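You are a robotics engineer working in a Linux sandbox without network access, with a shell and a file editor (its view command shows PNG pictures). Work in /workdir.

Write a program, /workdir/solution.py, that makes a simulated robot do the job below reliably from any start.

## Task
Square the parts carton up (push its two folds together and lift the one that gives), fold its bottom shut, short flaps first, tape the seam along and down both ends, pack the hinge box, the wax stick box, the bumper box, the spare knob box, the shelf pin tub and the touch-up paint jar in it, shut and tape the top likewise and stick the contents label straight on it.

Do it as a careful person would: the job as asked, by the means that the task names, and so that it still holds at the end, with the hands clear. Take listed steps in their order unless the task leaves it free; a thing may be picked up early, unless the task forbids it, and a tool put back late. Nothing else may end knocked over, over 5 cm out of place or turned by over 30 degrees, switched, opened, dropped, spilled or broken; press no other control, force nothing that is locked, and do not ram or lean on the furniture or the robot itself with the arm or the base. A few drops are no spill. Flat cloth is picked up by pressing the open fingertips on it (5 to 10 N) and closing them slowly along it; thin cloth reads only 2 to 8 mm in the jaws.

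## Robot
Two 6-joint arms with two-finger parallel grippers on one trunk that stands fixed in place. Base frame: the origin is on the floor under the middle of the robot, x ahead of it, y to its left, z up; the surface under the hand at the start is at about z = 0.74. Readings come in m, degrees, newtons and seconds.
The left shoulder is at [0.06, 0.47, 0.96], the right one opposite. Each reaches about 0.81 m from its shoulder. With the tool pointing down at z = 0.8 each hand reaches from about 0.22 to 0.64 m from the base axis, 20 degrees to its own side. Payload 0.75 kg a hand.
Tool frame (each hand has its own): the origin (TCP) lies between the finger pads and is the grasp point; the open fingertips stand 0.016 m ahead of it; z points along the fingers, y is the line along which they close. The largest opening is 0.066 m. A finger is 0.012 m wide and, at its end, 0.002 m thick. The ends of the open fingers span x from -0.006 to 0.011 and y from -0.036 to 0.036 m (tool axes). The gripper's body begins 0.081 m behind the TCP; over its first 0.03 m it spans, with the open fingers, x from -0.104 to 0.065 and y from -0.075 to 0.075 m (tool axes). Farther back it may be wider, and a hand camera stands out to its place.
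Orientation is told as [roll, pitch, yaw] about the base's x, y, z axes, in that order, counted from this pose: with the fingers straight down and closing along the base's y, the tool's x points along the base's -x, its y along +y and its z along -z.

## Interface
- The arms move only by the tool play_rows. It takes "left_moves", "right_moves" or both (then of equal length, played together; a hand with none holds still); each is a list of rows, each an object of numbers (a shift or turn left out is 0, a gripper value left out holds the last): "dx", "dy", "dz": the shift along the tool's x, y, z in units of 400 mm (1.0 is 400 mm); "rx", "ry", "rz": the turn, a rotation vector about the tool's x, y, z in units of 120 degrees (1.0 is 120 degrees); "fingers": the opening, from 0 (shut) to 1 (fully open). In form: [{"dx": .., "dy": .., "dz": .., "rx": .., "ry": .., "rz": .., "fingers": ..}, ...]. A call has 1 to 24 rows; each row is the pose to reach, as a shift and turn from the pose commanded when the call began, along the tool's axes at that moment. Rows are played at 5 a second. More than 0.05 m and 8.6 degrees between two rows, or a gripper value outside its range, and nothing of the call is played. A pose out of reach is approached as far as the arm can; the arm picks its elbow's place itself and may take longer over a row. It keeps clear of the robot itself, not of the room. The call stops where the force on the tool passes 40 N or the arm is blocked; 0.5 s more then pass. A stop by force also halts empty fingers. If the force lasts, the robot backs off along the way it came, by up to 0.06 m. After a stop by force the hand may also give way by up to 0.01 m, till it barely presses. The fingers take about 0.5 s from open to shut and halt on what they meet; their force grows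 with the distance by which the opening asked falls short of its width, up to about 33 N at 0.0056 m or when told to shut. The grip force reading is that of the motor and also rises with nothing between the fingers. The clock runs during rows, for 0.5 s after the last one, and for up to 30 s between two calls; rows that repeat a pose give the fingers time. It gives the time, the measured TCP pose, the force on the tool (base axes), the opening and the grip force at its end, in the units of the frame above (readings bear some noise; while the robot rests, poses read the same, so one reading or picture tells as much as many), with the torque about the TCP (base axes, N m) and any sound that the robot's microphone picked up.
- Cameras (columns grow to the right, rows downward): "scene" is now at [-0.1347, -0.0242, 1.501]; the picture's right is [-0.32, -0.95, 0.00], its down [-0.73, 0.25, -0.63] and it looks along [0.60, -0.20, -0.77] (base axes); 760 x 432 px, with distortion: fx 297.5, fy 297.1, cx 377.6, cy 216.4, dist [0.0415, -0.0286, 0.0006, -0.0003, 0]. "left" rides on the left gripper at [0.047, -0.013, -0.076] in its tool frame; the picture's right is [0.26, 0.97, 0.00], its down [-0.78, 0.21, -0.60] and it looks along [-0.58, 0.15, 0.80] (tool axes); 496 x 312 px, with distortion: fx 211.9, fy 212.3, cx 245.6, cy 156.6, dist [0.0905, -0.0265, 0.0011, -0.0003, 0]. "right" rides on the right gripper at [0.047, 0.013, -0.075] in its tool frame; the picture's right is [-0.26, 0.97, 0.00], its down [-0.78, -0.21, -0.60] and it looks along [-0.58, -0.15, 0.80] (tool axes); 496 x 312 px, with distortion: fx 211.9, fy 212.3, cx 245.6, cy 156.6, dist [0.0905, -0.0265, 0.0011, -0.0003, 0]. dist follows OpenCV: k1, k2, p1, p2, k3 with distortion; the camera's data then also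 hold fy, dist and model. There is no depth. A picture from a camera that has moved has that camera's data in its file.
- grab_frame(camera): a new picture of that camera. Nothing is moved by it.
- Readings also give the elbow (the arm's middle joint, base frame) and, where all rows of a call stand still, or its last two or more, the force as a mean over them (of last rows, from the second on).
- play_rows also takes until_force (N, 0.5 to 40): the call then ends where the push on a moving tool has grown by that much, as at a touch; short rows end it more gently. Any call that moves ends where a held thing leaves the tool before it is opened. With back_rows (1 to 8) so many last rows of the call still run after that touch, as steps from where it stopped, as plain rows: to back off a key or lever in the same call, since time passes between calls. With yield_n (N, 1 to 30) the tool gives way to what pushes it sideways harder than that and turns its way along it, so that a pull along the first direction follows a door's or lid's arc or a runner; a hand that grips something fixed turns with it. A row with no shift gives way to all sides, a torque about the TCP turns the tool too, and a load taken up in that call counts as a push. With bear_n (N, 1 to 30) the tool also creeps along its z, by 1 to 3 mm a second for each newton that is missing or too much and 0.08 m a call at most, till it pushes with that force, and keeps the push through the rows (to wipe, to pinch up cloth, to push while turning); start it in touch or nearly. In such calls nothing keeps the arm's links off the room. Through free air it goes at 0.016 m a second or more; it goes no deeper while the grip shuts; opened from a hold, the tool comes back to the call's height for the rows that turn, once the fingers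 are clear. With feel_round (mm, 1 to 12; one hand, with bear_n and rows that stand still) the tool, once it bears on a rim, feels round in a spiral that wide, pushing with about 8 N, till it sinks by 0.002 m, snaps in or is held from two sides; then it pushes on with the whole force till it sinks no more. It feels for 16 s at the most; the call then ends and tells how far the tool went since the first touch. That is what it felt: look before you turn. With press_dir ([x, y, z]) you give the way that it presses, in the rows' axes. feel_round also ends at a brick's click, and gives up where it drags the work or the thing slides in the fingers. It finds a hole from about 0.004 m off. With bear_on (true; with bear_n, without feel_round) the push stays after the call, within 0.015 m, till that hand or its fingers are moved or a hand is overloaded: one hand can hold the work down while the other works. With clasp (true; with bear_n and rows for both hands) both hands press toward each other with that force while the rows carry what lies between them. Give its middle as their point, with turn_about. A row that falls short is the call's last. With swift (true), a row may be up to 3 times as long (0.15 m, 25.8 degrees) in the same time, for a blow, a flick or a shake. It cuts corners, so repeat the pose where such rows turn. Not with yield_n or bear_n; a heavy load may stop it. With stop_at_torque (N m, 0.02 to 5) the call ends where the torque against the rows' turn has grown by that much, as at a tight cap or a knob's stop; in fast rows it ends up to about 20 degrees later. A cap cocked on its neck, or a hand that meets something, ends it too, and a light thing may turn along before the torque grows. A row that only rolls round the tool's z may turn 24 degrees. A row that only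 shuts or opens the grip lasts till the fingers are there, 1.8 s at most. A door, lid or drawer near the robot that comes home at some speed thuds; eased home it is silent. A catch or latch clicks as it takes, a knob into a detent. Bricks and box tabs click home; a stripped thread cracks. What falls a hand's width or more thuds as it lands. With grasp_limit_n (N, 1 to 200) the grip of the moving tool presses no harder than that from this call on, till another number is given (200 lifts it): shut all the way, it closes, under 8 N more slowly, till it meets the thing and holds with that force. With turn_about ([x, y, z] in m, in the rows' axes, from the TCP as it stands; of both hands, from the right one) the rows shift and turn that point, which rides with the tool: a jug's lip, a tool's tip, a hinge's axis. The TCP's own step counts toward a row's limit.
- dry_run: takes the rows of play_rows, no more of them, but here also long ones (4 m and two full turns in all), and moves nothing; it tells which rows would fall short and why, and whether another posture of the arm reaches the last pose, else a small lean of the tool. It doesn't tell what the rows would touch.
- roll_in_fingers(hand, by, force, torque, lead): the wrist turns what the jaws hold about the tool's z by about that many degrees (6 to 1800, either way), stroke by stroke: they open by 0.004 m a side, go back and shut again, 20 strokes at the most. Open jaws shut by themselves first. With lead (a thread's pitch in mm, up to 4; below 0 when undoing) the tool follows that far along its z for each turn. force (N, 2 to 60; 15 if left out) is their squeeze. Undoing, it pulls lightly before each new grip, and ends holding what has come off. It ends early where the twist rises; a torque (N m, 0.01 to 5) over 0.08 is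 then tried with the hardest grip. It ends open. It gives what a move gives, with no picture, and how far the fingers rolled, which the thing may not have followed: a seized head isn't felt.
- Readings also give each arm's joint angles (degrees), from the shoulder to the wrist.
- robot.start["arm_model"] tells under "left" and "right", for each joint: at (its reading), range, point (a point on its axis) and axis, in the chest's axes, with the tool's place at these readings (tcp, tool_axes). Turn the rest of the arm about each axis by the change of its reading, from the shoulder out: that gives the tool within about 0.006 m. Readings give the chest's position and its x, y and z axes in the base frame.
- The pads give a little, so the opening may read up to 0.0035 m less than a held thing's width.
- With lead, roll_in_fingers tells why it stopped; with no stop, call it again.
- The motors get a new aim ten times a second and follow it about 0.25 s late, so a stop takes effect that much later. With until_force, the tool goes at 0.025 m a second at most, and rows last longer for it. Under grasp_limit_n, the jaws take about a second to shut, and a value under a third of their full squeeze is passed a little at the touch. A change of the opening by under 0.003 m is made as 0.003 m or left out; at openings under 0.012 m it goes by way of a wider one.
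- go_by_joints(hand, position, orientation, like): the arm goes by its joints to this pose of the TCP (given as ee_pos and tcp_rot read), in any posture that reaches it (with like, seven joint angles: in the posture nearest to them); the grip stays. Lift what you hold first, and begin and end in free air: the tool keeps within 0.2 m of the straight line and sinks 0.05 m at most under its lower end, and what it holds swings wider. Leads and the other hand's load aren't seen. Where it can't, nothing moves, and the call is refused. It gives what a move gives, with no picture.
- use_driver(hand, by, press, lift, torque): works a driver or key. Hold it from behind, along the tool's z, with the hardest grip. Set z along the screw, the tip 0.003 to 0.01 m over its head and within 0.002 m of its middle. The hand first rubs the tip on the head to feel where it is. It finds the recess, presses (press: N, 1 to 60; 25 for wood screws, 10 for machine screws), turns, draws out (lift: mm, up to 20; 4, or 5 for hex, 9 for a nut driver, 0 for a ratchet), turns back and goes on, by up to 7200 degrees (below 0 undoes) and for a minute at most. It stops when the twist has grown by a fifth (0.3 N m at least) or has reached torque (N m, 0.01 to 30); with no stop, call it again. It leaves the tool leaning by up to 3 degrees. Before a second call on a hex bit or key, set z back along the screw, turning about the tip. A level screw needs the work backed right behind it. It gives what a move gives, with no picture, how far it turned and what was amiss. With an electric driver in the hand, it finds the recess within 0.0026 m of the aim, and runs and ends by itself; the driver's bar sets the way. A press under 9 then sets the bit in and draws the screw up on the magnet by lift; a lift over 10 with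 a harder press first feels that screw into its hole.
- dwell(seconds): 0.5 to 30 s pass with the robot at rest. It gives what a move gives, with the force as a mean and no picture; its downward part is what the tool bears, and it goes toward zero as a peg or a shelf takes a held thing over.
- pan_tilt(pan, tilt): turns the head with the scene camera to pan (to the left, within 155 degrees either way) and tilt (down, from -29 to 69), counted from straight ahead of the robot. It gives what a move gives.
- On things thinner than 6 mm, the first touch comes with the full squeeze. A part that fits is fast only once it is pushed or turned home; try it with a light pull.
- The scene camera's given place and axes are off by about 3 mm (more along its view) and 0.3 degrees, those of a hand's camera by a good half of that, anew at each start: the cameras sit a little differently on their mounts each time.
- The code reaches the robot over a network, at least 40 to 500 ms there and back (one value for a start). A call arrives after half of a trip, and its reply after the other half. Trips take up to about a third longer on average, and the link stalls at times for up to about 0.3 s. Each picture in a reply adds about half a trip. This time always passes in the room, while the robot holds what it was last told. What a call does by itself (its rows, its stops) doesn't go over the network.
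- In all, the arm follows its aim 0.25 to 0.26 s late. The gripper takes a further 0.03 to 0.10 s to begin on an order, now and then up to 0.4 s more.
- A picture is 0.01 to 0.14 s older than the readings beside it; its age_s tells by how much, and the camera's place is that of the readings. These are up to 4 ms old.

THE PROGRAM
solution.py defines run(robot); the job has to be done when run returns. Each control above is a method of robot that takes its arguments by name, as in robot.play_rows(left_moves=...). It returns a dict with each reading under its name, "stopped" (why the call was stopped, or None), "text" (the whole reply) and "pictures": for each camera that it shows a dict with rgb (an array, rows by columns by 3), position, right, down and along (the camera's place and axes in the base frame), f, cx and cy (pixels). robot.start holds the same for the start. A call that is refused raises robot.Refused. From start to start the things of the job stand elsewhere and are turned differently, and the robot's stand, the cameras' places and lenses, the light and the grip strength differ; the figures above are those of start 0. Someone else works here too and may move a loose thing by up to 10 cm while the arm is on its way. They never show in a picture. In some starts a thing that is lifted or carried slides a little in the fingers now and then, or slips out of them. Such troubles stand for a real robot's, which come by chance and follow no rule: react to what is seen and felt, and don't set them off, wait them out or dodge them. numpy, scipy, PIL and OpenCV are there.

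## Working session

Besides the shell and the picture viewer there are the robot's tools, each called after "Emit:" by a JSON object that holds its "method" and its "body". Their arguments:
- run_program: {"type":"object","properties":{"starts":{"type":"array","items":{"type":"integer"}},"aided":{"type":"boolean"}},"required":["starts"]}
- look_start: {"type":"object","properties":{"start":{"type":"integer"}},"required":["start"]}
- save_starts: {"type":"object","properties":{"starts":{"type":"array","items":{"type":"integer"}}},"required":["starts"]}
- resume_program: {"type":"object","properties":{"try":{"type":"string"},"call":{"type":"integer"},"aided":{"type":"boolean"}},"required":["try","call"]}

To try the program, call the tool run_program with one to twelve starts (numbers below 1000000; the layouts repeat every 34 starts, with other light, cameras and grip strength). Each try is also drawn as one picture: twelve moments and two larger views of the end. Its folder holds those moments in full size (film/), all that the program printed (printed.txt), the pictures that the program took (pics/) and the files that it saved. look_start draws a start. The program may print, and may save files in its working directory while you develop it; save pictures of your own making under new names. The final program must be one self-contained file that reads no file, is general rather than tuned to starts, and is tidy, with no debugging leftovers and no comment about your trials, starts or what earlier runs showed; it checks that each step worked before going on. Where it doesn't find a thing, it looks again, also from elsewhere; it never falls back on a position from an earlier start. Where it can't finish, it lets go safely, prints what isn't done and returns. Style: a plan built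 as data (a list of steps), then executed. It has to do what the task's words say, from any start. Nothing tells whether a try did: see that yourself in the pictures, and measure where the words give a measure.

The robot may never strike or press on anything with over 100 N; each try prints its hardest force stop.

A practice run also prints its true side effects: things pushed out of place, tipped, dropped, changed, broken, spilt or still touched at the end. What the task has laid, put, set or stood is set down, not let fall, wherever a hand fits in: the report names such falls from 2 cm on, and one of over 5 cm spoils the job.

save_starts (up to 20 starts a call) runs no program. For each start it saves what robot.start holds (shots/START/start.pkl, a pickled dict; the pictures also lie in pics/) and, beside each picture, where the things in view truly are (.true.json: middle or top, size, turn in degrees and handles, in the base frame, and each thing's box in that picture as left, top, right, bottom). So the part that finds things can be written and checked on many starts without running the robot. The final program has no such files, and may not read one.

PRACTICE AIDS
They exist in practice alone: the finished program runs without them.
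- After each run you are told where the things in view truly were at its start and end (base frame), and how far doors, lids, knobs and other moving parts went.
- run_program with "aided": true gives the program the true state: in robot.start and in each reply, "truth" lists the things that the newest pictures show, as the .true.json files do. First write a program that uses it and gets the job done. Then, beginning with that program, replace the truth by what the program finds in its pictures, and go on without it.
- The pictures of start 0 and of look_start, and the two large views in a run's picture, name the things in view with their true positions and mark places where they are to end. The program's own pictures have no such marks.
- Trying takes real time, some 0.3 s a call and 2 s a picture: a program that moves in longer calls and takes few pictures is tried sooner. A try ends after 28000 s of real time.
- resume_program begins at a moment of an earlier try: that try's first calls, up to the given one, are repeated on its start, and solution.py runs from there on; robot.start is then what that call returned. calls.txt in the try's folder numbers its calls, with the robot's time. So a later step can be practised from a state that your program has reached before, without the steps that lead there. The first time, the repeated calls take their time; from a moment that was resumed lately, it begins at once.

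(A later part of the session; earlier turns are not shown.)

```bash
cd /workdir && cat src/skills.py
```

```text
# ---------------------------------------------------------------- getting one's bearings

class Surveyor(Planner):
    def __init__(self, robot):
        super().__init__(robot)
        self.head, self.items, self.packed, self.carried = None, {}, [], {}
        self.carton = self.placed = self.placed_for = None

    def scene(self, pan=-10, tilt=52):
        if self.head != (pan, tilt):
            self.call("pan_tilt", pan=pan, tilt=tilt)
            self.call("dwell", seconds=0.5)
            self.head = pan, tilt
        return self.look("scene")

    def rest(self, *hands):
        """Take the arms out of the head camera's view, unless they hold or press something."""
        for hand in hands or HANDS:
            busy = self.held[hand] is not None or self.arm[hand].push.any()
            if not busy and np.linalg.norm(self.target(hand)[0] - REST[hand][0]) > 0.03:
                self.transfer(hand, ik(hand, *REST[hand]))

    def calibrate(self):
        """Find the errors of the joints, mounts and cameras from views of the taped rectangle."""
        self.swing(REST, {L: 1, R: 1})
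        shots = [("scene", self.scene(*head), None) for head in ((-50, 58), (15, 50), (-20, 52))]
        mark = find_mark(shots[-1][1])
        for hand in HANDS:
            for p, angles in CALIBRATION_POSES[hand]:
                self.swing({hand: (vec(*p), aim(*angles))})
                self.call("dwell", seconds=0.5)
                shots.append((hand, self.picture(hand), self.arm[hand].q))
            self.swing({hand: REST[hand]})
        fit, support = fit_calibration(shots, mark)
        print(support, fit["mark"])  # DEV
        if min(support[L], support[R]) < 3:
            raise Trouble("the hand cameras see too little of the marked work place")
        self.use_calibration(fit)

    def use_calibration(self, fit):
        self.fit = fit  # DEV
        MOUNT.update(fit["mount"])
        self.camera_fix, self.mark = fit["camera"], vec(*fit["mark"], TABLE)
        for hand, arm in self.arm.items():
            arm.goal, arm.offset = arm.goal + fit["offset"][hand], fit["offset"][hand]
        self.things["back of the bench"] = [block(self.mark + vec(0.28, 0, 0.13), (0.2, 0.46, 0.26)),
                                            block(self.mark + vec(0.32, 1.0, 0.14), (0.2, 0.7, 0.28))]

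    def map_bench(self):
        self.rest()
        views = [self.scene(35), self.scene(10)]
        self.clutter = Clutter(views, self.mark)
        return views[-1]

    def survey(self):
        """Find all the things of the job, and the bare places on the bench."""
        view = self.map_bench()
        self.see_feeder()
        self.note_items(view, ITEMS)
        self.see_gun()
        self.see_flat()
        missing = [name for name in ITEMS if name not in self.items]
        if missing:
            raise Trouble(f"cannot find the {missing[0]}")

    def search(self, what, find, fit, pans):
        """Find a thing with the head camera, if need be from other directions and with the arms out of the way."""
        for pan in pans:
            view = self.scene(pan)
            thing, score = find(view)
            thing, share = fit(thing, [view])
            check(self, what, thing, score, share)  # DEV
            if score > 0.3 and share > 0.6:
                return thing
            self.rest()
        raise Trouble(f"cannot find the {what}")

    def see_feeder(self):
        self.feeder = self.search("label", lambda view: find_label(view, (0.35, self.mark[1] + 0.17), (0.8, self.mark[1] + 0.65)),
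                                  fit_label, (0, 10, -10))
        self.things.update(feeder=self.feeder.blocks(), label=self.feeder.label_blocks())
        return self.feeder

    def see_gun(self):
        self.gun = self.search("tape gun", lambda view: find_gun(view, (0.18, -1.05), (0.85, self.mark[1] - 0.1)), fit_gun, (-35, -45, -25))
        self.things["gun"] = self.gun.blocks()
        return self.gun

    def see_flat(self):
        self.flat = self.search("flat carton", lambda view: find_flat(view, (0.12, -0.85), (0.8, 0.2)), fit_flat, (-20, -30, -10))
        self.things["carton"] = self.flat.blocks()
        return self.flat

    def note_item(self, item):
        self.items[item.name], self.things[item.name] = item, item.blocks()

    def fixtures(self):
        return self.things["back of the bench"] + self.things.get("feeder", [])

    def note_items(self, view, names):
        """Note where the picture shows the items, unless they are seen, or may be hidden, where they are known to be."""
        for name in names:
            known = self.items.get(name)
            item, sure = find_item(name, view, (0.2, -0.6), (0.72, 0.8), blocks=self.fixtures())
            check(self, name, item, sure, filling(known, view) if known else -1)  # DEV
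            if known is not None and (np.linalg.norm(item.foot - known.foot) < 0.012 or likeness(known, view) > min(sure, 0.45)
                                      or view.sees(known.points(), self.blocks((name, "bench"))).mean() < 0.4):
                continue
            if sure > 0.25:
                self.note_item(item)


# ---------------------------------------------------------------- moving the items

class Handler(Surveyor):
    @staticmethod
    def pick_way(item, grip):
        p, axes = placed(grip, item.foot, rot(Z, item.yaw))
        return [(p - back * axes[:, 2], axes) for back in (0.08, 0.035, 0)] + [(p + 0.06 * Z, axes)]

    def rate_grip(self, hand, item, grip):
        return self.rate(hand, self.pick_way(item, grip), item.fingers(0.02), (item.name, "bench"))

    def ranked_grips(self, hand, item, grips):
        """(rating, the item as seen from the end that is gripped, grip), best first."""
        options = [(min(self.rate_grip(hand, held, grip), 0.014) - 0.004 * (1 + grip[1][2, 2]) - 0.02 * (1 - grip[1][1, 1])
                    - 0.00001 * abs(wrap(held.yaw)), held, grip) for held in item.symmetries() for grip in grips]
        return sorted(options, key=lambda option: -option[0])

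    def see_item(self, hand, known):
        """Find an item with a hand's camera, near where it is known to be."""
        view = self.look(hand)
        seen, sure = find_item(known.name, view, known.foot - 0.13, known.foot + 0.13, blocks=self.fixtures())
        check(self, known.name, seen, sure, filling(known, view))  # DEV
        if (sure < 0.25 or np.linalg.norm(seen.foot - known.foot) > 0.04) and filling(known, view) > 0.7:
            seen = Item(known.name, known.foot, known.yaw, known.size)
        elif sure < 0.2:
            raise Trouble(f"the {known.name} is not where it was")
        self.note_item(seen)
        return seen

    def pick(self, hand, name, choose):
        """Pick an item up; choose(item) gives the item as it is to be gripped, and the grip."""
        for _ in range(4):
            item, grip = choose(self.items[name])
            self.make_ready(hand, self.pick_way(item, grip), 1)
            self.settle(hand)
            seen = self.see_item(hand, self.items[name])
            seen.yaw = item.yaw + (0 if item.round else wrap(seen.yaw - item.yaw, 90 if name == KNOB else 180))
            if np.linalg.norm(seen.foot - item.foot) < 0.012 and abs(seen.yaw - item.yaw) < 12:
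                break
        else:
            raise Trouble(f"the {name} does not keep its place")
        _, near, at, up = self.pick_way(seen, grip)
        slant = seen.size[1] * (1 / grip[1][1, 1] - 1) * 1.6
        self.go(hand, *near, fingers=seen.fingers(0.02 + slant))
        self.settle(hand)
        self.go(hand, *at, step=0.012)
        self.settle(hand, 0.003, 1)
        show(self, hand, 'pick')  # DEV
        width = self.grip(hand, 0)
        print('  width', width)  # DEV
        if not -0.006 < width - seen.size[1] < 0.006 + slant:
            self.grip(hand, 1)
            self.go(hand, *up)
            raise Trouble(f"the fingers missed the {name}")
        del self.things[name]
        self.held[hand], self.arm[hand].load, self.carried[hand] = seen.balls(grip), (0.6, np.zeros(3)), (seen, grip)
        self.go(hand, *up, step=0.02)
        self.check_holding(hand, seen.size[1])
        return seen, grip

    def check_holding(self, hand, width):
        if self.arm[hand].opening < width - 0.01:
            self.let_go(hand)
            raise Slipped(f"something slipped out of the {hand} hand")

    def set_down(self, hand, item, grip):
        hover, near, at, up = self.pick_way(item, grip)
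        self.make_ready(hand, [up, at, hover])
        self.go(hand, *raised(at, 0.015))
        self.settle(hand)
        self.check_holding(hand, item.size[1])
        self.go(hand, *raised(at, -0.002), step=0.008)
        self.let_go(hand)
        self.grip(hand, (self.arm[hand].opening + 0.014) / FULL_OPENING)
        self.trace({hand: [near, hover]})
        self.note_item(item)

    def can_be_packed(self, item):
        return self.ranked_grips(L, item, packing_grips(item)[:1])[0][0] > 0.006

    def free_spot(self, hand, item, grip, places, yaws, margin, suits):
        """The item at the first of the places where it can be set down, and which suits it."""
        stack = stacked(self.blocks((item.name, "bench")))
        for place in places:
            for yaw in yaws:
                spot = Item(item.name, place, yaw, item.size)
                outline = np.vstack([spot.points(), place + np.outer((1, -1), heading(yaw + 90)) * (item.size[1] / 2 + 0.009)])
                if (self.clutter.room(outline) > margin and distances(outline, stack).min() > 0.025
                        and self.rate_grip(hand, spot, grip) > 0.008 and suits(spot)):
                    return spot
        return None

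    def move_item(self, hand, name, grips, *where):
        """Bring an item to a free spot; the arguments after its grips are those of free_spot."""
        spots = []

        def choose(item):
            for rating, held, grip in self.ranked_grips(hand, item, grips(item))[:8]:
                spots.append(rating > 0.002 and self.free_spot(hand, held, grip, *where))
                if spots[-1]:
                    print('  grip', hand, round(rating, 4), round(held.yaw), turn_of(grip[1] @ DOWN).round(), spots[-1].foot, spots[-1].yaw)  # DEV
                    return held, grip
            raise OutOfReach(f"the {hand} hand finds no grip on the {name}")

        _, grip = self.pick(hand, name, choose)
        self.set_down(hand, spots[-1], grip)

    def aside(self):
        """The items that stand out of the way of the work on the carton."""
        return [item for item in self.items.values() if item.foot[1] > 0.30]

    def leaves_all_in_reach(self, spot):
        known, self.things[spot.name] = self.things[spot.name], spot.blocks()
        near = [item for item in self.aside() if item.name != spot.name and np.linalg.norm(item.foot - spot.foot) < 0.17]
        good = all(map(self.can_be_packed, [spot] + near))
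        self.things[spot.name] = known
        return good

    def bring_nearer(self, name):
        """Bring an item that the left hand cannot take well to the middle of the bench."""
        self.map_bench()
        item = self.items[name]
        ways = [(R, square_grips, 0.004), (L, slanting_grips, 0), (R, slanting_grips, 0)]
        hand, grips, _ = max(ways, key=lambda way: self.ranked_grips(way[0], item, way[1](item))[0][0] + way[2])
        middle = vec(0.36, 0.02, TABLE) if hand == R else vec(0.42, 0.1, TABLE)
        places = sorted((middle + vec(x, y, 0) for x in np.arange(-0.08, 0.14, 0.02) for y in np.arange(-0.1, 0.16, 0.02)),
                        key=lambda p: np.linalg.norm(p - middle))
        self.move_item(hand, name, grips, places, (0, 180, 40, -140, -45, 135, 90, -90), 0.012,
                       lambda spot: self.ranked_grips(L, spot, square_grips(spot))[0][0] > 0.01)
        if hand == R:
            self.rest(R)

    def set_aside(self, name):
        item = self.items[name]
        if self.ranked_grips(L, item, square_grips(item))[0][0] < 0.007:
            self.bring_nearer(name)
        places = [vec(x, y, TABLE) for x in np.arange(0.28, 0.54, 0.015) for y in np.arange(0.315, 0.72, 0.005)]
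        places = sorted((p for p in places if self.clutter.room([p]) > 0.03), key=lambda p: 0.03 * p[1] + 0.01 * p[0] - self.clutter.room([p]))
        self.move_item(L, name, square_grips, places, (0, 180), 0.003, self.leaves_all_in_reach)

    def clear_one(self):
        """Set aside the nearest item that is in the way of the work on the carton."""
        waiting = [item for item in self.items.values() if item not in self.aside()]
        if waiting:
            self.set_aside(min(waiting, key=lambda item: np.linalg.norm(item.foot - MOUNT[L][0])).name)
            self.note_items(self.scene(10), [item.name for item in self.items.values() if item not in self.aside()])


# ---------------------------------------------------------------- squaring and carrying the carton

NOT_CARTON = ("carton", "bench")
CLASP_FINGERS, SHUT = {L: 0, R: 0.85}, {L: 0, R: 0}


class Erector(Handler):
    def note_carton(self, carton):
        self.carton, self.things["carton"] = carton, carton.blocks()
        return carton

    def see_carton(self):
        for pan in (-10, -10, 5, -25):
            view = self.scene(pan)
            carton, share = fit_carton(self.carton, [view])
            if share < 0.85:
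                carton, share = max((carton, share), find_carton(self.carton, view), key=lambda fit: fit[1])
            check(self, "carton", carton, share)  # DEV
            if share > 0.8:
                return self.note_carton(carton)
            self.rest()
        raise Trouble(f"cannot find the carton {self.carton.stance}")

    def get_ready(self, see, ways, fingers):
        """Bring the hands to the first poses of ways(thing), and again if the thing has been moved meanwhile."""
        thing = see()
        for _ in range(4):
            planned = ways(thing)
            for hand in planned:
                self.make_ready(hand, planned[hand], fingers[hand])
            thing = see()
            if all(np.linalg.norm(ways(thing)[hand][0][0] - planned[hand][0][0]) < 0.012 for hand in planned):
                return thing
        raise Trouble("the carton does not keep its place")

    def squaring_ratings(self, flat):
        tube = lying_tube(flat)
        yield self.clearance(flat.surface()) - 0.005
        yield self.clearance(Carton(flat.at(-0.145), flat.yaw, LYING, shear=-45).surface()) - 0.005
        left, right = squaring_ways(flat)
        yield self.rate(L, left, 0, NOT_CARTON)
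        yield self.rate(R, sum(right, []), 1, NOT_CARTON)
        yield self.rate_both(joined(beside((tube.centre, tube.yaw, 90)), clasp(tube.centre, tube.yaw, 90)),
                             CLASP_FINGERS, NOT_CARTON)

    def slide_flat(self):
        """Drag the flat carton to where both hands can work on it."""
        _, goal = best_of((Flat(*at) for at in places_round(0.39, -0.305, -90, (-0.048, 0.04, -0.06, 0.04), (0, 6, -6, 12, 18))),
< truncated lines 311-370 >
...        if rating < -0.004:
                raise OutOfReach("there is no place for the carton that both hands can reach")
            print('  goal', goal.centre, goal.yaw)  # DEV
            self.carry(goal)
        self.placed, self.placed_for = goal, ratings

    def carry(self, goal):
        """Clasp the carton between both hands, lift it, turn it about its length and set it down at the goal."""
        K = self.get_ready(self.see_carton, lambda K: carry_ways(carry_stages(K, goal)), CLASP_FINGERS)
        (first, *over, last), force = carry_stages(K, goal), CARRIES[K.stance, goal.stance].force
        self.trace(clasp(*first, gap=0.014))
        for hand in HANDS:
            self.settle(hand)
        self.trace(joined(clasp(*first, gap=0.001), clasp(*first, force=force)), step=0.007); show(self, L); show(self, R); carton(self)
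        self.trace(clasp(*over[0], force=force), step=0.015); box_truth(self)
        self.trace(joined(*(clasp(*stage, force=force) for stage in over[1:])), step=0.015, turn=5); show(self, L); show(self, R); box_truth(self)
        self.trace(clasp(last[0] + 0.012 * Z, *last[1:], force=force), step=0.015)
        self.trace(clasp(last[0] - 0.004 * Z, *last[1:], force=force), step=0.006)
        self.note_carton(goal)
        skew = 0.0
        for _ in range(3 if goal.stance == ON_FLAPS and goal.flaps[0] < 30 else 0):
            if abs(self.see_carton().shear) < 1.2:
                break
            skew = np.clip(skew + self.carton.shear, -8, 8)
            self.trace(clasp(*last, force=force, skew=skew))
        self.trace(joined(clasp(*last, skew=skew), clasp(*last, gap=0.012, skew=skew), beside(last)), step=0.008)
        self.see_carton()


# ---------------------------------------------------------------- shutting and taping

FOLD_TO = {"short": 140, "long": 86}


class Sealer(Erector):
    jammed = None

    def closing_ratings(self, K):
        yield self.clearance(K.surface()) - 0.005
        way = sum(tape_ways(K, GUN_GRIP), [])
        yield self.reach(R, way) - 0.005
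        yield self.rate(L, side_hold_way(K), 0, NOT_CARTON)
        holding = arm_balls(L, ik(L, *side_hold_way(K)[-1][:2]), 0)
        yield min(gap_between(holding, arm_balls(R, q, 0.022, GUN_HELD)) for q in postures_for(R, way[8:])[0][1][::2]) - 0.003
        held, self.held[R] = self.held[R], GUN_HELD
        rating = min(self.rate(R, part, 0.33, NOT_CARTON + ("gun",)) + spare for part, spare in ((way[:5], 0.016), (way[4:], 0)))
        self.held[R] = held
        yield rating
        yield self.rate(L, hold_way(K), 1, NOT_CARTON)
        for kind, angle in FOLD_TO.items():
            yield self.rate_both(flap_ways(K, kind, -20, angle), SHUT, NOT_CARTON)

    def bring_to_closing_place(self, stance):
        places = places_round(0.378, -0.125, -64, (-0.048, 0.03, -0.06, 0.035), (0, -4, 4, 8, -7))
        self.relocate(self.closing_ratings, places, stance, anyway=stance == ON_FLAPS and self.jammed == "short")

    def lag(self, hand):
        """How far the hand is from where it should be."""
        return float(np.linalg.norm(self.pose(hand)[0] - self.target(hand)[0]))

    def fold(self, kind):
        """Fold a pair of flaps far enough for their creases to set, and let them spring back."""
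        if self.carton.flaps[1] > 30:
            return
        top, self.jammed = FOLD_TO[kind], None
        K = self.get_ready(self.see_placed_carton, lambda K: dict(reversed(flap_ways(K, kind, -20, top).items())), SHUT)
        self.trace({hand: way[:1] for hand, way in flap_ways(K, kind, -20, top).items()})
        for hand in HANDS:
            self.settle(hand)
        for first, last in ((-20, 30), (30, 80), (80, top)):
            went = self.trace(flap_ways(K, kind, first, last), step=0.015); show(self, L); show(self, R); carton(self)
            if not went or last < 90 and max(map(self.lag, HANDS)) > 0.016:
                self.jammed = kind
                self.trace(flap_ways(K, kind, first, -20, 0))
                raise Trouble(f"the {kind} flaps jam")
        self.call("dwell", seconds=12 if kind == "short" else 3); carton(self)
        self.trace(flap_ways(K, kind, top, 55 if kind == "short" else 30, 0), step=0.015)
        self.trace({hand: [raised(self.target(hand), 0.05)] for hand in HANDS})
        self.note_carton(K.with_flaps(84, 0 if kind == "short" else 50))
        self.see_carton()

    def press(self, way, fingers):
        self.make_ready(L, way, fingers)
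        self.settle(L)
        self.trace({L: way[1:]}, step=0.012); show(self, L, 'press'); carton(self)

    def lift_off(self, hand):
        p, axes = self.target(hand)
        self.trace({hand: [(p + 0.01 * Z, axes), (p + 0.035 * Z - 0.025 * axes[:, 2], axes)]}, step=0.008)

    def gun_ways(self, gun, grip=GUN_GRIP):
        """The ways down to the gun and up with it, with the least tilt that the wrist allows."""
        for tilt in range(6, 24, 2):
            down, up = gun_way(gun, grip, tilt), raising_way(gun, grip, tilt)
            try:
                margin, path = postures_for(R, down + up)[0]
            except OutOfReach:
                continue
            if min(margin, *(joint_margin(q - self.arm[R].offset) for q in path)) > 2.5:
                print('  tilt', tilt)  # DEV
                return down, up
        raise OutOfReach("the right hand does not reach the tape gun")

    def take_gun(self):
        self.rest(R)
        gun = self.get_ready(self.see_gun, lambda gun: {R: sum(self.gun_ways(gun), [])}, {R: 0.7})
        self.settle(R)
        seen, share = fit_gun(gun, [self.look(R)]); check(self, "tape gun", seen, share)
        self.gun = seen if share > 0.5 else gun
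        (above, near, at), up = self.gun_ways(self.gun)
        self.go(R, *near)
        self.settle(R)
        self.go(R, *at, step=0.015)
        self.settle(R, 0.003, 1); show(self, R, 'gun')
        width = self.grip(R, 0); print('  gun', width, self.reply['right_grip_force'])
        if not 0.014 < width < 0.036:
            self.grip(R, 0.7)
            self.go(R, *above)
            raise Trouble("the fingers missed the tape gun's handle")
        del self.things["gun"]
        self.hold_gun(GUN_GRIP)
        self.trace({R: up[:1]}, step=0.006); show(self, R); self.look(R); true_grip(self, GUN_GRIP)
        self.trace({R: up[1:-1]}, step=0.015); show(self, R); true_grip(self, GUN_GRIP)
        self.trace({R: up[-1:]}, step=0.015); show(self, R); true_grip(self, GUN_GRIP)

    def hold_gun(self, grip):
        self.gun_grip, self.held[R] = grip, in_tool(GUN_BALLS, grip)
        self.arm[R].load = 4.3, (vec(0.11, 0.01, 0) - grip[0]) @ grip[1]
        self.arm[R].point = (ROLLER - grip[0]) @ grip[1]

    def see_gun_in_hand(self):
        self.check_holding(R, 0.022)
        views = [self.look(R), self.scene(-25)]
        grip, share = fit_grip(GUN_RED, gun_edges, self.gun_grip, self.pose(R), views, (0.012, 0.006, 0.003))
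        print('  gun grip', grip[0], turn_of(grip[1] @ GUN_GRIP[1].T).round(1), round(share, 2)); true_grip(self, self.gun_grip)  # DEV
        if share < 0.3 or pivot_between(grip, self.gun_grip) < 6:
            grip = self.gun_grip[0] + (share > 0.3) * (grip[0] - self.gun_grip[0]) * X, self.gun_grip[1]
        self.hold_gun(grip)
        return grip

    def return_gun(self):
        down, up = self.gun_ways(self.gun, self.gun_grip)
        self.make_ready(R, (down + up)[::-1])
        down, up = self.gun_ways(self.gun, self.see_gun_in_hand())
        self.go(R, *raised(up[-2], 0.015))
        self.settle(R)
        self.trace({R: up[-2::-1]}, step=0.012); show(self, R)
        self.let_go(R)
        self.trace({R: [between(up[0], down[-1], 0.5)]})
        self.grip(R, 0.7)
        self.trace({R: down[-2::-1]})
        self.things["gun"] = self.gun.blocks()

    def roll(self, K, first, last):
        """Lead the gun through these parts of its way along the carton."""
        grip = self.see_gun_in_hand()
        parts = tape_ways(K, grip)
        if self.reach(R, sum(parts[first:], [])) < 0.002:
            raise Trouble("the tape gun has turned in the fingers")
        for number in range(first, last + 1):
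            for point in parts[number]:
                self.trace({R: [point]}, step=0.01); print(self.n, gun_true(self, K, grip))
            if number in (0, 1, 3):
                self.settle(R)

    def tape(self):
        K = self.see_placed_carton()
        self.rest(L)
        self.take_gun()
        self.make_ready(R, sum(tape_ways(K, self.gun_grip), []))
        K = self.get_ready(self.see_placed_carton, lambda K: {L: hold_way(K)}, {L: 1})
        self.press(hold_way(K), 1)
        self.note_carton(K.with_flaps(90, 90))
        K = self.see_carton()
        self.roll(K, 0, 2)
        self.lift_off(L)
        self.press(side_hold_way(K), 0)
        self.roll(K, 3, 5)
        self.lift_off(L)
        self.return_gun()
        self.rest(L)
        self.check_tape()

    def check_tape(self):
        """Each hand's camera looks at its end of the strip."""
        K = self.see_carton()
        for hand, side in ((R, 1), (L, -1)):
            view = self.view_from(hand, K.at(side * 0.27, 0, 0.12), K.at(side * 0.1, 0, -0.02))
            places = [(side * along, 0.002) for along in (0.01, 0.04, 0.07, 0.1)] + [(side * 0.124, up) for up in (-0.012, -0.022, -0.032)]
            print('  tape', [round(tape_contrast(view, K, side * .124, -d / 100), 1) for d in range(1, 8)])  # DEV
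            if any(tape_contrast(view, K, *place) < 0.15 for place in places):
                raise Trouble("the tape does not run along the whole seam and down both ends")


# ---------------------------------------------------------------- packing and labelling

class Packer(Sealer):
    def rate_berth(self, K, item, grip):
        return self.rate(L, packing_way(K, item, grip), item.fingers(0.01), NOT_CARTON + (item.name,))

    def packing_ratings(self, K):
        yield self.clearance(K.surface()) - 0.005
        yield 0.008 + 0.3 * (self.clutter.bare_to - K.surface()[:, 1].max())
        for item in map(self.items.get, BERTHS):
            yield max(self.rate_berth(K, item, grip) for grip in packing_grips(item))
        stage = carry_stages(K, K)[0]
        yield self.rate_both(joined(beside(stage), clasp(*stage)), CLASP_FINGERS, NOT_CARTON)

    def bring_to_packing_place(self):
        self.relocate(self.packing_ratings, places_round(0.36, 0, -78, (-0.048, 0.04, -0.075, 0.05), (0, 6, -6, 12, -12, 18)), UPRIGHT)

    def packing_grip(self, item):
        """The item as it is to be gripped, and the grip; None if the left hand cannot bring it from its place to its berth."""
        grips = [grip for grip in packing_grips(item) if self.rate_berth(self.carton, item, grip) > 0.002]
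        options = [option for grip in grips for option in self.ranked_grips(L, item, [grip])[:1] if option[0] > 0]
        return max(options, key=lambda option: min(option[0], 0.005))[1:] if options else None

    def pack(self, name):
        def choose(item):
            choice = self.packing_grip(item)
            if choice is None:
                raise OutOfReach(f"the left hand cannot bring the {name} into the carton")
            return choice

        if self.packing_grip(self.items[name]) is None:
            self.set_aside(name)
        item, grip = self.pick(L, name, choose)
        K = self.get_ready(self.see_placed_carton, lambda K: {L: packing_way(K, item, grip)}, {L: None})
        over, above, low, along, at = packing_way(K, item, grip)
        self.check_holding(L, item.size[1])
        self.go(L, *over)
        self.settle(L)
        self.go(L, *above, step=0.02)
        self.settle(L); show(self, L, 'above')
        self.go(L, *low, step=0.012)
        self.settle(L, 0.002, 2); show(self, L, 'low')
        self.trace({L: [along, at]}, step=0.006)
        self.settle(L, 0.003, 1); show(self, L, 'at')
        self.check_holding(L, item.size[1])
        self.let_go(L)
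        self.grip(L, item.fingers(0.01))
        self.go(L, *raised(at, 0.03), step=0.012)
        self.go(L, *raised(at, over[0][2] - at[0][2]))
        berth, view = BERTHS[name], self.view_from(L, K.at(0, 0, 0.27), K.at(0, 0, -0.08))
        seen, share = fit_item(Item(name, (*K.at(berth.last, berth.across)[:2], TABLE + berth.level), K.yaw, item.size), [view], blocks=K.blocks())
        check(self, name, seen, share, filling(seen, view)); in_carton(self, name)
        self.packed.append(name)


LABEL_TURNS = (-55, -60, -50, -65, -45, -70)


class Labeller(Packer):
    def rate_turn(self, K, turn):
        """How well the label can be brought onto the carton with the fingers turned so far from its length."""
        skip = NOT_CARTON + ("label",)
        return min(self.rate(L, laying_way(K, turn), 0, skip), self.rate(L, pinching_way(self.feeder, turn), 0.35, skip, K.blocks()) + 0.002)

    def label_ratings(self, K):
        yield self.clearance(K.surface()) - 0.005
        yield self.rate(R, dab_way(K, 0.046) + dab_way(K, -0.048), 0.7, NOT_CARTON)
        yield best_of(LABEL_TURNS, lambda turn: [self.rate_turn(K, turn)], 0.014)[0]

    def bring_to_label_place(self):
        self.see_feeder()
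        self.relocate(self.label_ratings, places_round(0.355, -0.15, -56, (-0.036, 0.03, -0.06, 0.065), (0, -5, 5, -10)), UPRIGHT)

    def stick_label(self):
        K = self.see_placed_carton()
        _, turn = best_of(LABEL_TURNS, lambda turn: [self.rate_turn(K, turn)], 0.014); print('  turn', turn, _)
        feeder = self.get_ready(self.see_feeder, lambda feeder: {L: pinching_way(feeder, turn)}, {L: 0.35})
        far, near, at, *up = pinching_way(feeder, turn)
        self.go(L, *near)
        self.settle(L)
        self.look(L)  # DEV
        self.go(L, *at, step=0.01)
        self.settle(L); show(self, L)
        print(self.grip(L, 0))
        self.trace({L: up}, step=0.008); label_true(self, K)
        del self.things["label"]
        self.held[L] = np.array([(0, 0, 0.02, 0.01)])
        K = self.get_ready(self.see_carton, lambda K: {L: laying_way(K, turn)}, {L: None}); label_true(self, K)
        way = laying_way(K, turn)
        self.go(L, *way[1])
        self.settle(L)
        self.trace({L: way[2:-2]}, step=0.005); label_true(self, K); show(self, L)
        self.let_go(L)
        self.make_ready(R, dab_way(K, 0.03), 0.7)
        self.settle(R)
        self.trace({R: dab_way(K, 0.03)[1:]}, step=0.01); label_true(self, K)
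        self.grip(L, 0.15)
        self.trace({L: way[-2:-1]}, step=0.004)
        self.trace({L: way[-1:]}); label_true(self, K)
        self.rest(L)
        for last, along in ((0.03, 0.046), (0.046, 0), (0, -0.025), (-0.025, -0.048)):
            self.trace({R: [dab_way(K, last)[1]] + dab_way(K, along)[1:]}, step=0.012); label_true(self, K)
        self.trace({R: dab_way(K, along)[1::-1]})
        self.rest()
        K = self.see_carton(); label_true(self, K)
```

```bash
cd /workdir && sed -n 308,372p src/skills.py && cat src/ways.py
```

```text
    def slide_flat(self):
        """Drag the flat carton to where both hands can work on it."""
        _, goal = best_of((Flat(*at) for at in places_round(0.39, -0.305, -90, (-0.048, 0.04, -0.06, 0.04), (0, 6, -6, 12, 18))),
                          self.squaring_ratings, 0.012)
        print('  goal', goal.middle, goal.yaw)  # DEV
        for _ in range(5):
            flat = self.see_flat()
            if np.linalg.norm(flat.middle - goal.middle) < 0.008 and abs(flat.yaw - goal.yaw) < 3:
                return
            way = press_way(self.get_ready(self.see_flat, lambda flat: {R: press_way(flat, goal)}, {R: 1}), goal)
            self.trace({R: way[:3]}, step=0.015)
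            self.trace({R: way[3:]}, step=0.015, turn=3)
        if min(self.squaring_ratings(self.see_flat())) < 0.003:
            raise Trouble("the flat carton does not slide to its place")

    def square(self):
        """Push the folds together, lift the right one and bend the carton past the square, so that it stays open."""
        def ways(flat):
            left, right = squaring_ways(flat)
            return {L: left, R: sum(right, [])}

        flat = self.get_ready(self.see_flat, ways, {L: 0, R: 1})
        left, (push, lift, over, back) = squaring_ways(flat)
        self.trace({L: left[:1], R: push[:1]})
        for hand in HANDS:
            self.settle(hand)
        self.trace({L: left[1:2], R: push[1:2]}, step=0.015)
        self.trace({L: left[2:3], R: push[2:]}, step=0.006); show(self, L); show(self, R); carton(self)
        self.trace({R: lift}, step=0.01); show(self, R); carton(self)
        self.trace({L: left[3:]}); carton(self)
        self.trace({R: over}, step=0.015); show(self, R); carton(self)
        self.call("dwell", seconds=2)
        self.trace({R: back}, step=0.015); carton(self)
        self.note_carton(lying_tube(flat))
        if abs(self.see_carton().shear) > 20:
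            raise Trouble("the carton does not stay open")

    def carry_ratings(self, K, goal):
        stages = carry_stages(K, goal)
        yield min(0.02, self.clearance(carried_surface(K, stages)) - 0.005) + max(0, 0.02 - self.clearance(K.surface()))
        ways = carry_ways(stages)
        yield min(self.reach(hand, ways[hand]) for hand in HANDS) + 0.005
        yield self.rate_both({hand: way[5:] for hand, way in ways.items()}, CLASP_FINGERS, NOT_CARTON)

    def stands_well(self, ratings):
        K, placed = self.carton, self.placed
        if ratings == self.placed_for and np.linalg.norm(K.centre - placed.centre) < 0.015 and abs(K.yaw - placed.yaw) < 5:
            return True
        return all(rating > 0.005 for rating in ratings(K))

    def see_placed_carton(self):
        K = self.see_carton()
        if not self.stands_well(self.placed_for):
            raise Trouble("the carton is not where it was put")
        return K

    def relocate(self, ratings, places, stance, anyway=False):
        """Bring the carton to the best rated of the places, unless it stands well where it is."""
        K = goal = self.see_carton()
        if anyway or K.stance != stance or not self.stands_well(ratings):
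            rating, goal = best_of((Carton(*at, stance, K.flaps if K.stance == stance else (0, 0)) for at in places),
                                   lambda goal: one_by_one(ratings(goal), self.carry_ratings(K, goal)), 0.014)
            if rating < -0.004:
                raise OutOfReach("there is no place for the carton that both hands can reach")
            print('  goal', goal.centre, goal.yaw)  # DEV


# ---------------------------------------------------------------- the hands' ways, given the things' places

L, R = HANDS


def joined(*ways):
    """Ways for both hands, one after the other."""
    return {hand: sum((way[hand] for way in ways), []) for hand in HANDS}


def press_way(flat, goal):
    """The right hand's open fingertips press on the flat carton and drag it; it follows a turn only while it slides."""
    strokes = 1 + 2 * int(abs(goal.yaw - flat.yaw) / 9 + 0.6)
    way = []
    for k in range(strokes + 1):
        share = k / strokes
        at = Flat(flat.middle + (goal.middle - flat.middle) * share - 0.04 * Y * (k % 2 == 1 and k < strokes), flat.yaw + (goal.yaw - flat.yaw) * share)
        way.append((*tip(at.at(-0.015, 0, 0.011), aim(at.yaw + 180, 84)), -10 * Z))
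    return [raised(way[0], 0.07), raised(way[0], 0.012)] + way + [raised(way[-1], 0.004), raised(way[-1], 0.07)]


def squaring_ways(flat):
    """The left hand's way as a stop at the left fold; the right one's in parts: push, lift, bend over, let back."""
    fold, crease, u = flat.at(-0.205, 0.01), flat.at(0.035, 0.01, 0.004), flat.along

    def stop(along, up):
        return tip(fold + along * u + up * Z, aim(flat.yaw + 15, 48, -90))

    def poke(angle, push, up=0.0, force=(0, 0)):
        """One fingertip is at the right fold; as that rises, the other one comes down on the upper wall."""
        axes = aim(flat.yaw + 180, np.interp(angle, [40, 75, 85], [45, 80, 90]), np.interp(angle, [40, 85], [28, 45]))
        edge = crease + WIDTH * (np.cos(np.radians(angle)) * u + np.sin(np.radians(angle)) * Z)
        other = axes[:, 1] * np.sign(axes[:, 1] @ (Z - u))
        return (*tip(edge - push * u + up * Z + 0.004 * axes[:, 0] + 0.034 * other, axes), -force[0] * u - force[1] * Z)

    left = [stop(-0.015, 0.04), stop(-0.014, -0.001), stop(0.006, -0.001), stop(-0.04, 0.02), stop(-0.15, 0.2)]
    right = [[poke(2, -0.015, 0.04), poke(2, -0.014, -0.003), poke(2, 0.012, -0.003)],
             [poke(8, 0.012), poke(14, 0.012), poke(20, 0.008)] + [poke(angle, 0.004) for angle in range(30, 71, 10)]
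             + [poke(78, 0.002, 0, (0, 3)), poke(85, 0, 0.003, (1, 8))],
             [poke(angle, 0, 0.003, (np.interp(angle, [90, 125], [1, 0]), np.interp(angle, [100, 130], [8, 5]))) for angle in range(95, 136, 10)],
             [poke(angle, 0, up) for angle, up in ((128, 0.003), (118, 0.005), (108, 0.008), (100, 0.015), (100, 0.05))]]
    return left, right


def lying_tube(flat):
    return Carton(flat.at(-0.08), flat.yaw, LYING, shear=5)


Carry = namedtuple("Carry", "roll turn up top force")
CARRIES = {(LYING, ON_FLAPS): Carry(90, -90, 0, 0.94, 12), (ON_FLAPS, ON_FLAPS): Carry(0, 0, 0, 0.91, 12),
           (ON_FLAPS, UPRIGHT): Carry(-35, 180, -0.025, 0.94, 12), (UPRIGHT, UPRIGHT): Carry(180, 0, 0.025, 0.85, 15)}


def carry_stages(K, goal):
    """Where the clasped point goes, as (point, azimuth, roll): from the carton's place, through the air, to the goal."""
    carry = CARRIES[K.stance, goal.stance]
    start = K.centre + carry.up * K.up
    end = goal.centre + carry.up * np.cos(np.radians(carry.turn)) * Z
    over = [(vec(*(start + (end - start) * k)[:2], carry.top), K.yaw + (goal.yaw - K.yaw) * k, carry.roll + carry.turn * k)
            for k in np.linspace(0, 1, 13)]
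    return [(start, *over[0][1:])] + over + [(end, *over[-1][1:])]


def carried_surface(K, stages):
    """Points of the carton all along its way."""
    start, _, first = stages[0]
    own = K.surface() - start
    return np.vstack([p + own @ (rot(Z, az - K.yaw) @ rot(K.along, roll - first)).T for p, az, roll in stages])


def beside(stage):
    return clasp(stage[0] + 0.02 * Z, *stage[1:], 0.035)


def carry_ways(stages):
    return joined(beside(stages[0]), *(clasp(*stage) for stage in stages), beside(stages[-1]))


def clasp(point, az, roll, gap=0.0, force=0.0, skew=0.0):
    """Both hands on the carton's end walls: the left one is a pivot, the right one's two fingertips turn it."""
    u = heading(az)
    up, lean = rot(u, roll) @ Z, np.radians(6 * np.cos(np.radians(roll)))
    z = rot(Z, skew) @ (-np.cos(lean) * u - np.sin(lean) * up)
    left, right = aim(az, 7), frame(z, np.cross(z, up))
    reach = (LENGTH / 2 + BOARD + 0.001 + gap) * u
    return {L: [(*tip(point - reach + 0.006 * left[:, 0], left), force * u)],
            R: [(*tip(point + reach - 0.002 * right[:, 0], right), -force * u)]}


def flap_ways(K, kind, first, last, effort=1.0):
    """Both hands' shut fingertips push a pair of flaps from one angle to another, against each other."""
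    az, ways = K.yaw, {}
    if kind == "short":
        hands = {L: (-1, aim(az - K.shear, 60)), R: (1, aim(az - K.shear + 180, 60))}
        radii, moments, shift = [0.068, 0.05], [0, 0.3, 0.35, 0.12], 0.0
    else:
        hands = {L: (1, aim(az - 28, 42, 90)), R: (-1, aim(az + 91, 55, 180))}
        radii, moments, shift = [0.066, 0.066], [0, 0.4, 0.45, 0.3], -0.055
    for hand, (side, axes) in hands.items():
        hinge, inward = K.hinge(kind, side)
        ways[hand] = []
        for angle in np.linspace(first, last, int(abs(last - first) / 12) + 2):
            radius, moment = np.interp(angle, [60, 110], radii), np.interp(angle, [-3, 15, 45, 90], moments)
            point = on_flap(hinge + shift * K.along, inward, angle, radius, 0.006)
            ways[hand].append((*tip(point, axes), on_flap(0, inward, angle, 0, -effort * moment / radius)))
    return ways


def hold_way(K):
    """The left hand's open fingertips press one long flap each."""
    axes = aim(K.yaw, 50)
    return [(*tip(K.at(-0.07, 0, up), axes), -force * Z) for up, force in ((0.085, 0), (0.05, 0), (0.03, 3), (0.004, 14))]


def side_hold_way(K):
    """The left hand holds the carton down beside the seam."""
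    axes = aim(K.yaw - 45, 27, -90)
    return [(*tip(K.at(-0.068, across, up), axes), -force * Z) for across, up, force in ((0.08, 0.04, 0), (0.06, 0.015, 0), (0.06, 0.004, 12))]


def gun_pose(K, grip, along, up, lean, twist=0.0, push=(0, 0)):
    """The tool pose that puts the roller over the seam; the gun leans forward by lean and pushes along and down."""
    c, s = np.cos(np.radians(lean)), np.sin(np.radians(lean))
    x, y = s * K.along - c * Z, c * K.along + s * Z
    axes = rot(K.along, -twist) @ np.column_stack([x, y, np.cross(x, y)])
    return (*placed(grip, K.at(along, 0, up) - axes @ ROLLER, axes), push[0] * K.along - push[1] * Z)


def tape_ways(K, grip):
    """The roller's way in parts: to the far wall, up it, along the first of the seam, along the rest, down the near wall, away."""
    low = K.stance == UPRIGHT
    tail, start, end, twist = (0.043, -60, 66, 14) if low else (0.06, -66, 70, 0)
    parts = ([(0.17, -tail + 0.04, start), (0.16, -tail + 0.01, start), (0.14, -tail, start)],
             [(0.133, -tail, start, 0, (-6, 0)), (0.133, -0.008, start, 0, (-6, 0)), (0.145, 0.02, -40), (0.108, 0.025, 0)],
             [(0.108, 0.012, 0, 0, (0, 6)), (0.03, 0.012, 5, 0, (0, 6))],
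             [(-0.108, 0.012, 10, 0, (0, 6)), (-0.115, 0.025, 25), (-0.15, 0.015, 56, twist / 3), (-0.148, -0.014, end, twist / 2)],
             [(-0.134, -0.014, end, twist / 2, (5, 0)), (-0.134, -tail - 0.003, end, twist, (5, 0))],
             [(-0.155, -tail, end - 5, twist), (-0.16, -0.025, 50, twist / 2), (-0.16, 0, 35), (-0.16, 0.03, 20), (-0.16, 0.07, 10)])
    return [[gun_pose(K, grip, *point) for point in part] for part in parts]


def gun_way(gun, grip, tilt):
    """Down to the handle; the tool is tilted sideways a little, which keeps the wrist off its limit."""
    p, axes = gun.handle + gun.axes @ grip[0], gun.axes @ rot(X, -tilt) @ grip[1]
    return [(p - back * axes[:, 2], axes) for back in (0.09, 0.04, 0)]


def raising_way(gun, grip, tilt):
    """Held out level, the gun would sink between the fingers: it is rolled up on its rim, and only then lifted."""
    rim = gun.handle + gun.axes @ RIM
    way = [(*placed(grip, rim - axes @ RIM, axes), -2.5 * Z) for axes in (gun.axes @ rot(X, -angle) for angle in np.linspace(tilt, 75, 14))]
    return way + [raised(way[-1], 0.06)]


def berth_pose(K, item, grip, along, up):
    """The item leans toward the carton's middle, so that the gripper fits between the flaps, and stands on its inner edge."""
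    berth = BERTHS[item.name]
    half = np.copysign(item.size[1] / 2, berth.across)
    axes = rot(K.along, 460 * berth.across) @ rot(Z, K.yaw)
    edge = vec(*K.at(along, berth.across - half)[:2], TABLE + berth.level + up)
    return placed(grip, edge + half * axes[:, 1], axes)


def packing_way(K, item, grip):
    """Over the carton, down into it, along to the berth, down onto it."""
    berth = BERTHS[item.name]
    low = berth_pose(K, item, grip, berth.first, 0.009)
    return [(vec(*low[0][:2], 0.985), low[1]), raised(low, 0.04), low,
            berth_pose(K, item, grip, berth.last, 0.008), berth_pose(K, item, grip, berth.last, -0.001)]


def pinching_way(feeder, turn):
    """The left hand takes the label by its free corner and peels it off."""
    p, axes = tip(feeder.middle + feeder.axes @ vec(-0.047, 0.013, -0.001), aim(feeder.yaw + turn, 14, -90))
    return [(p - back * axes[:, 2], axes) for back in (0.075, 0.04, 0)] + [
        (p + feeder.axes @ by, axes) for by in (vec(-0.01, 0, 0.02), vec(-0.03, 0, 0.06), vec(-0.04, 0.02, 0.13))]


def laying_way(K, turn):
    """The label's far end hangs down and touches first; then the rest is laid on, and the fingers draw back."""
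    axes = aim(K.yaw + turn, 8, -90)
    way = [tip(K.at(-0.047 + 0.016 * min(1, up / 0.05) ** 2, LABEL_ACROSS + 0.013, up + 0.002), axes)
           for up in (0.1, 0.07, 0.05, 0.04, 0.03, 0.02, 0.008)]
    return way + [(way[-1][0] - back * axes[:, 2] + up * Z, axes) for back, up in ((0.035, 0), (0.085, 0.04))]


def dab_way(K, along):
    """The right hand's open fingertips press the label on."""
    axes = aim(K.yaw + 180, 55)
    return [(*tip(K.at(along, LABEL_ACROSS, up), axes), -force * Z) for up, force in ((0.04, 0), (0.008, 0), (0.002, 10))]
```

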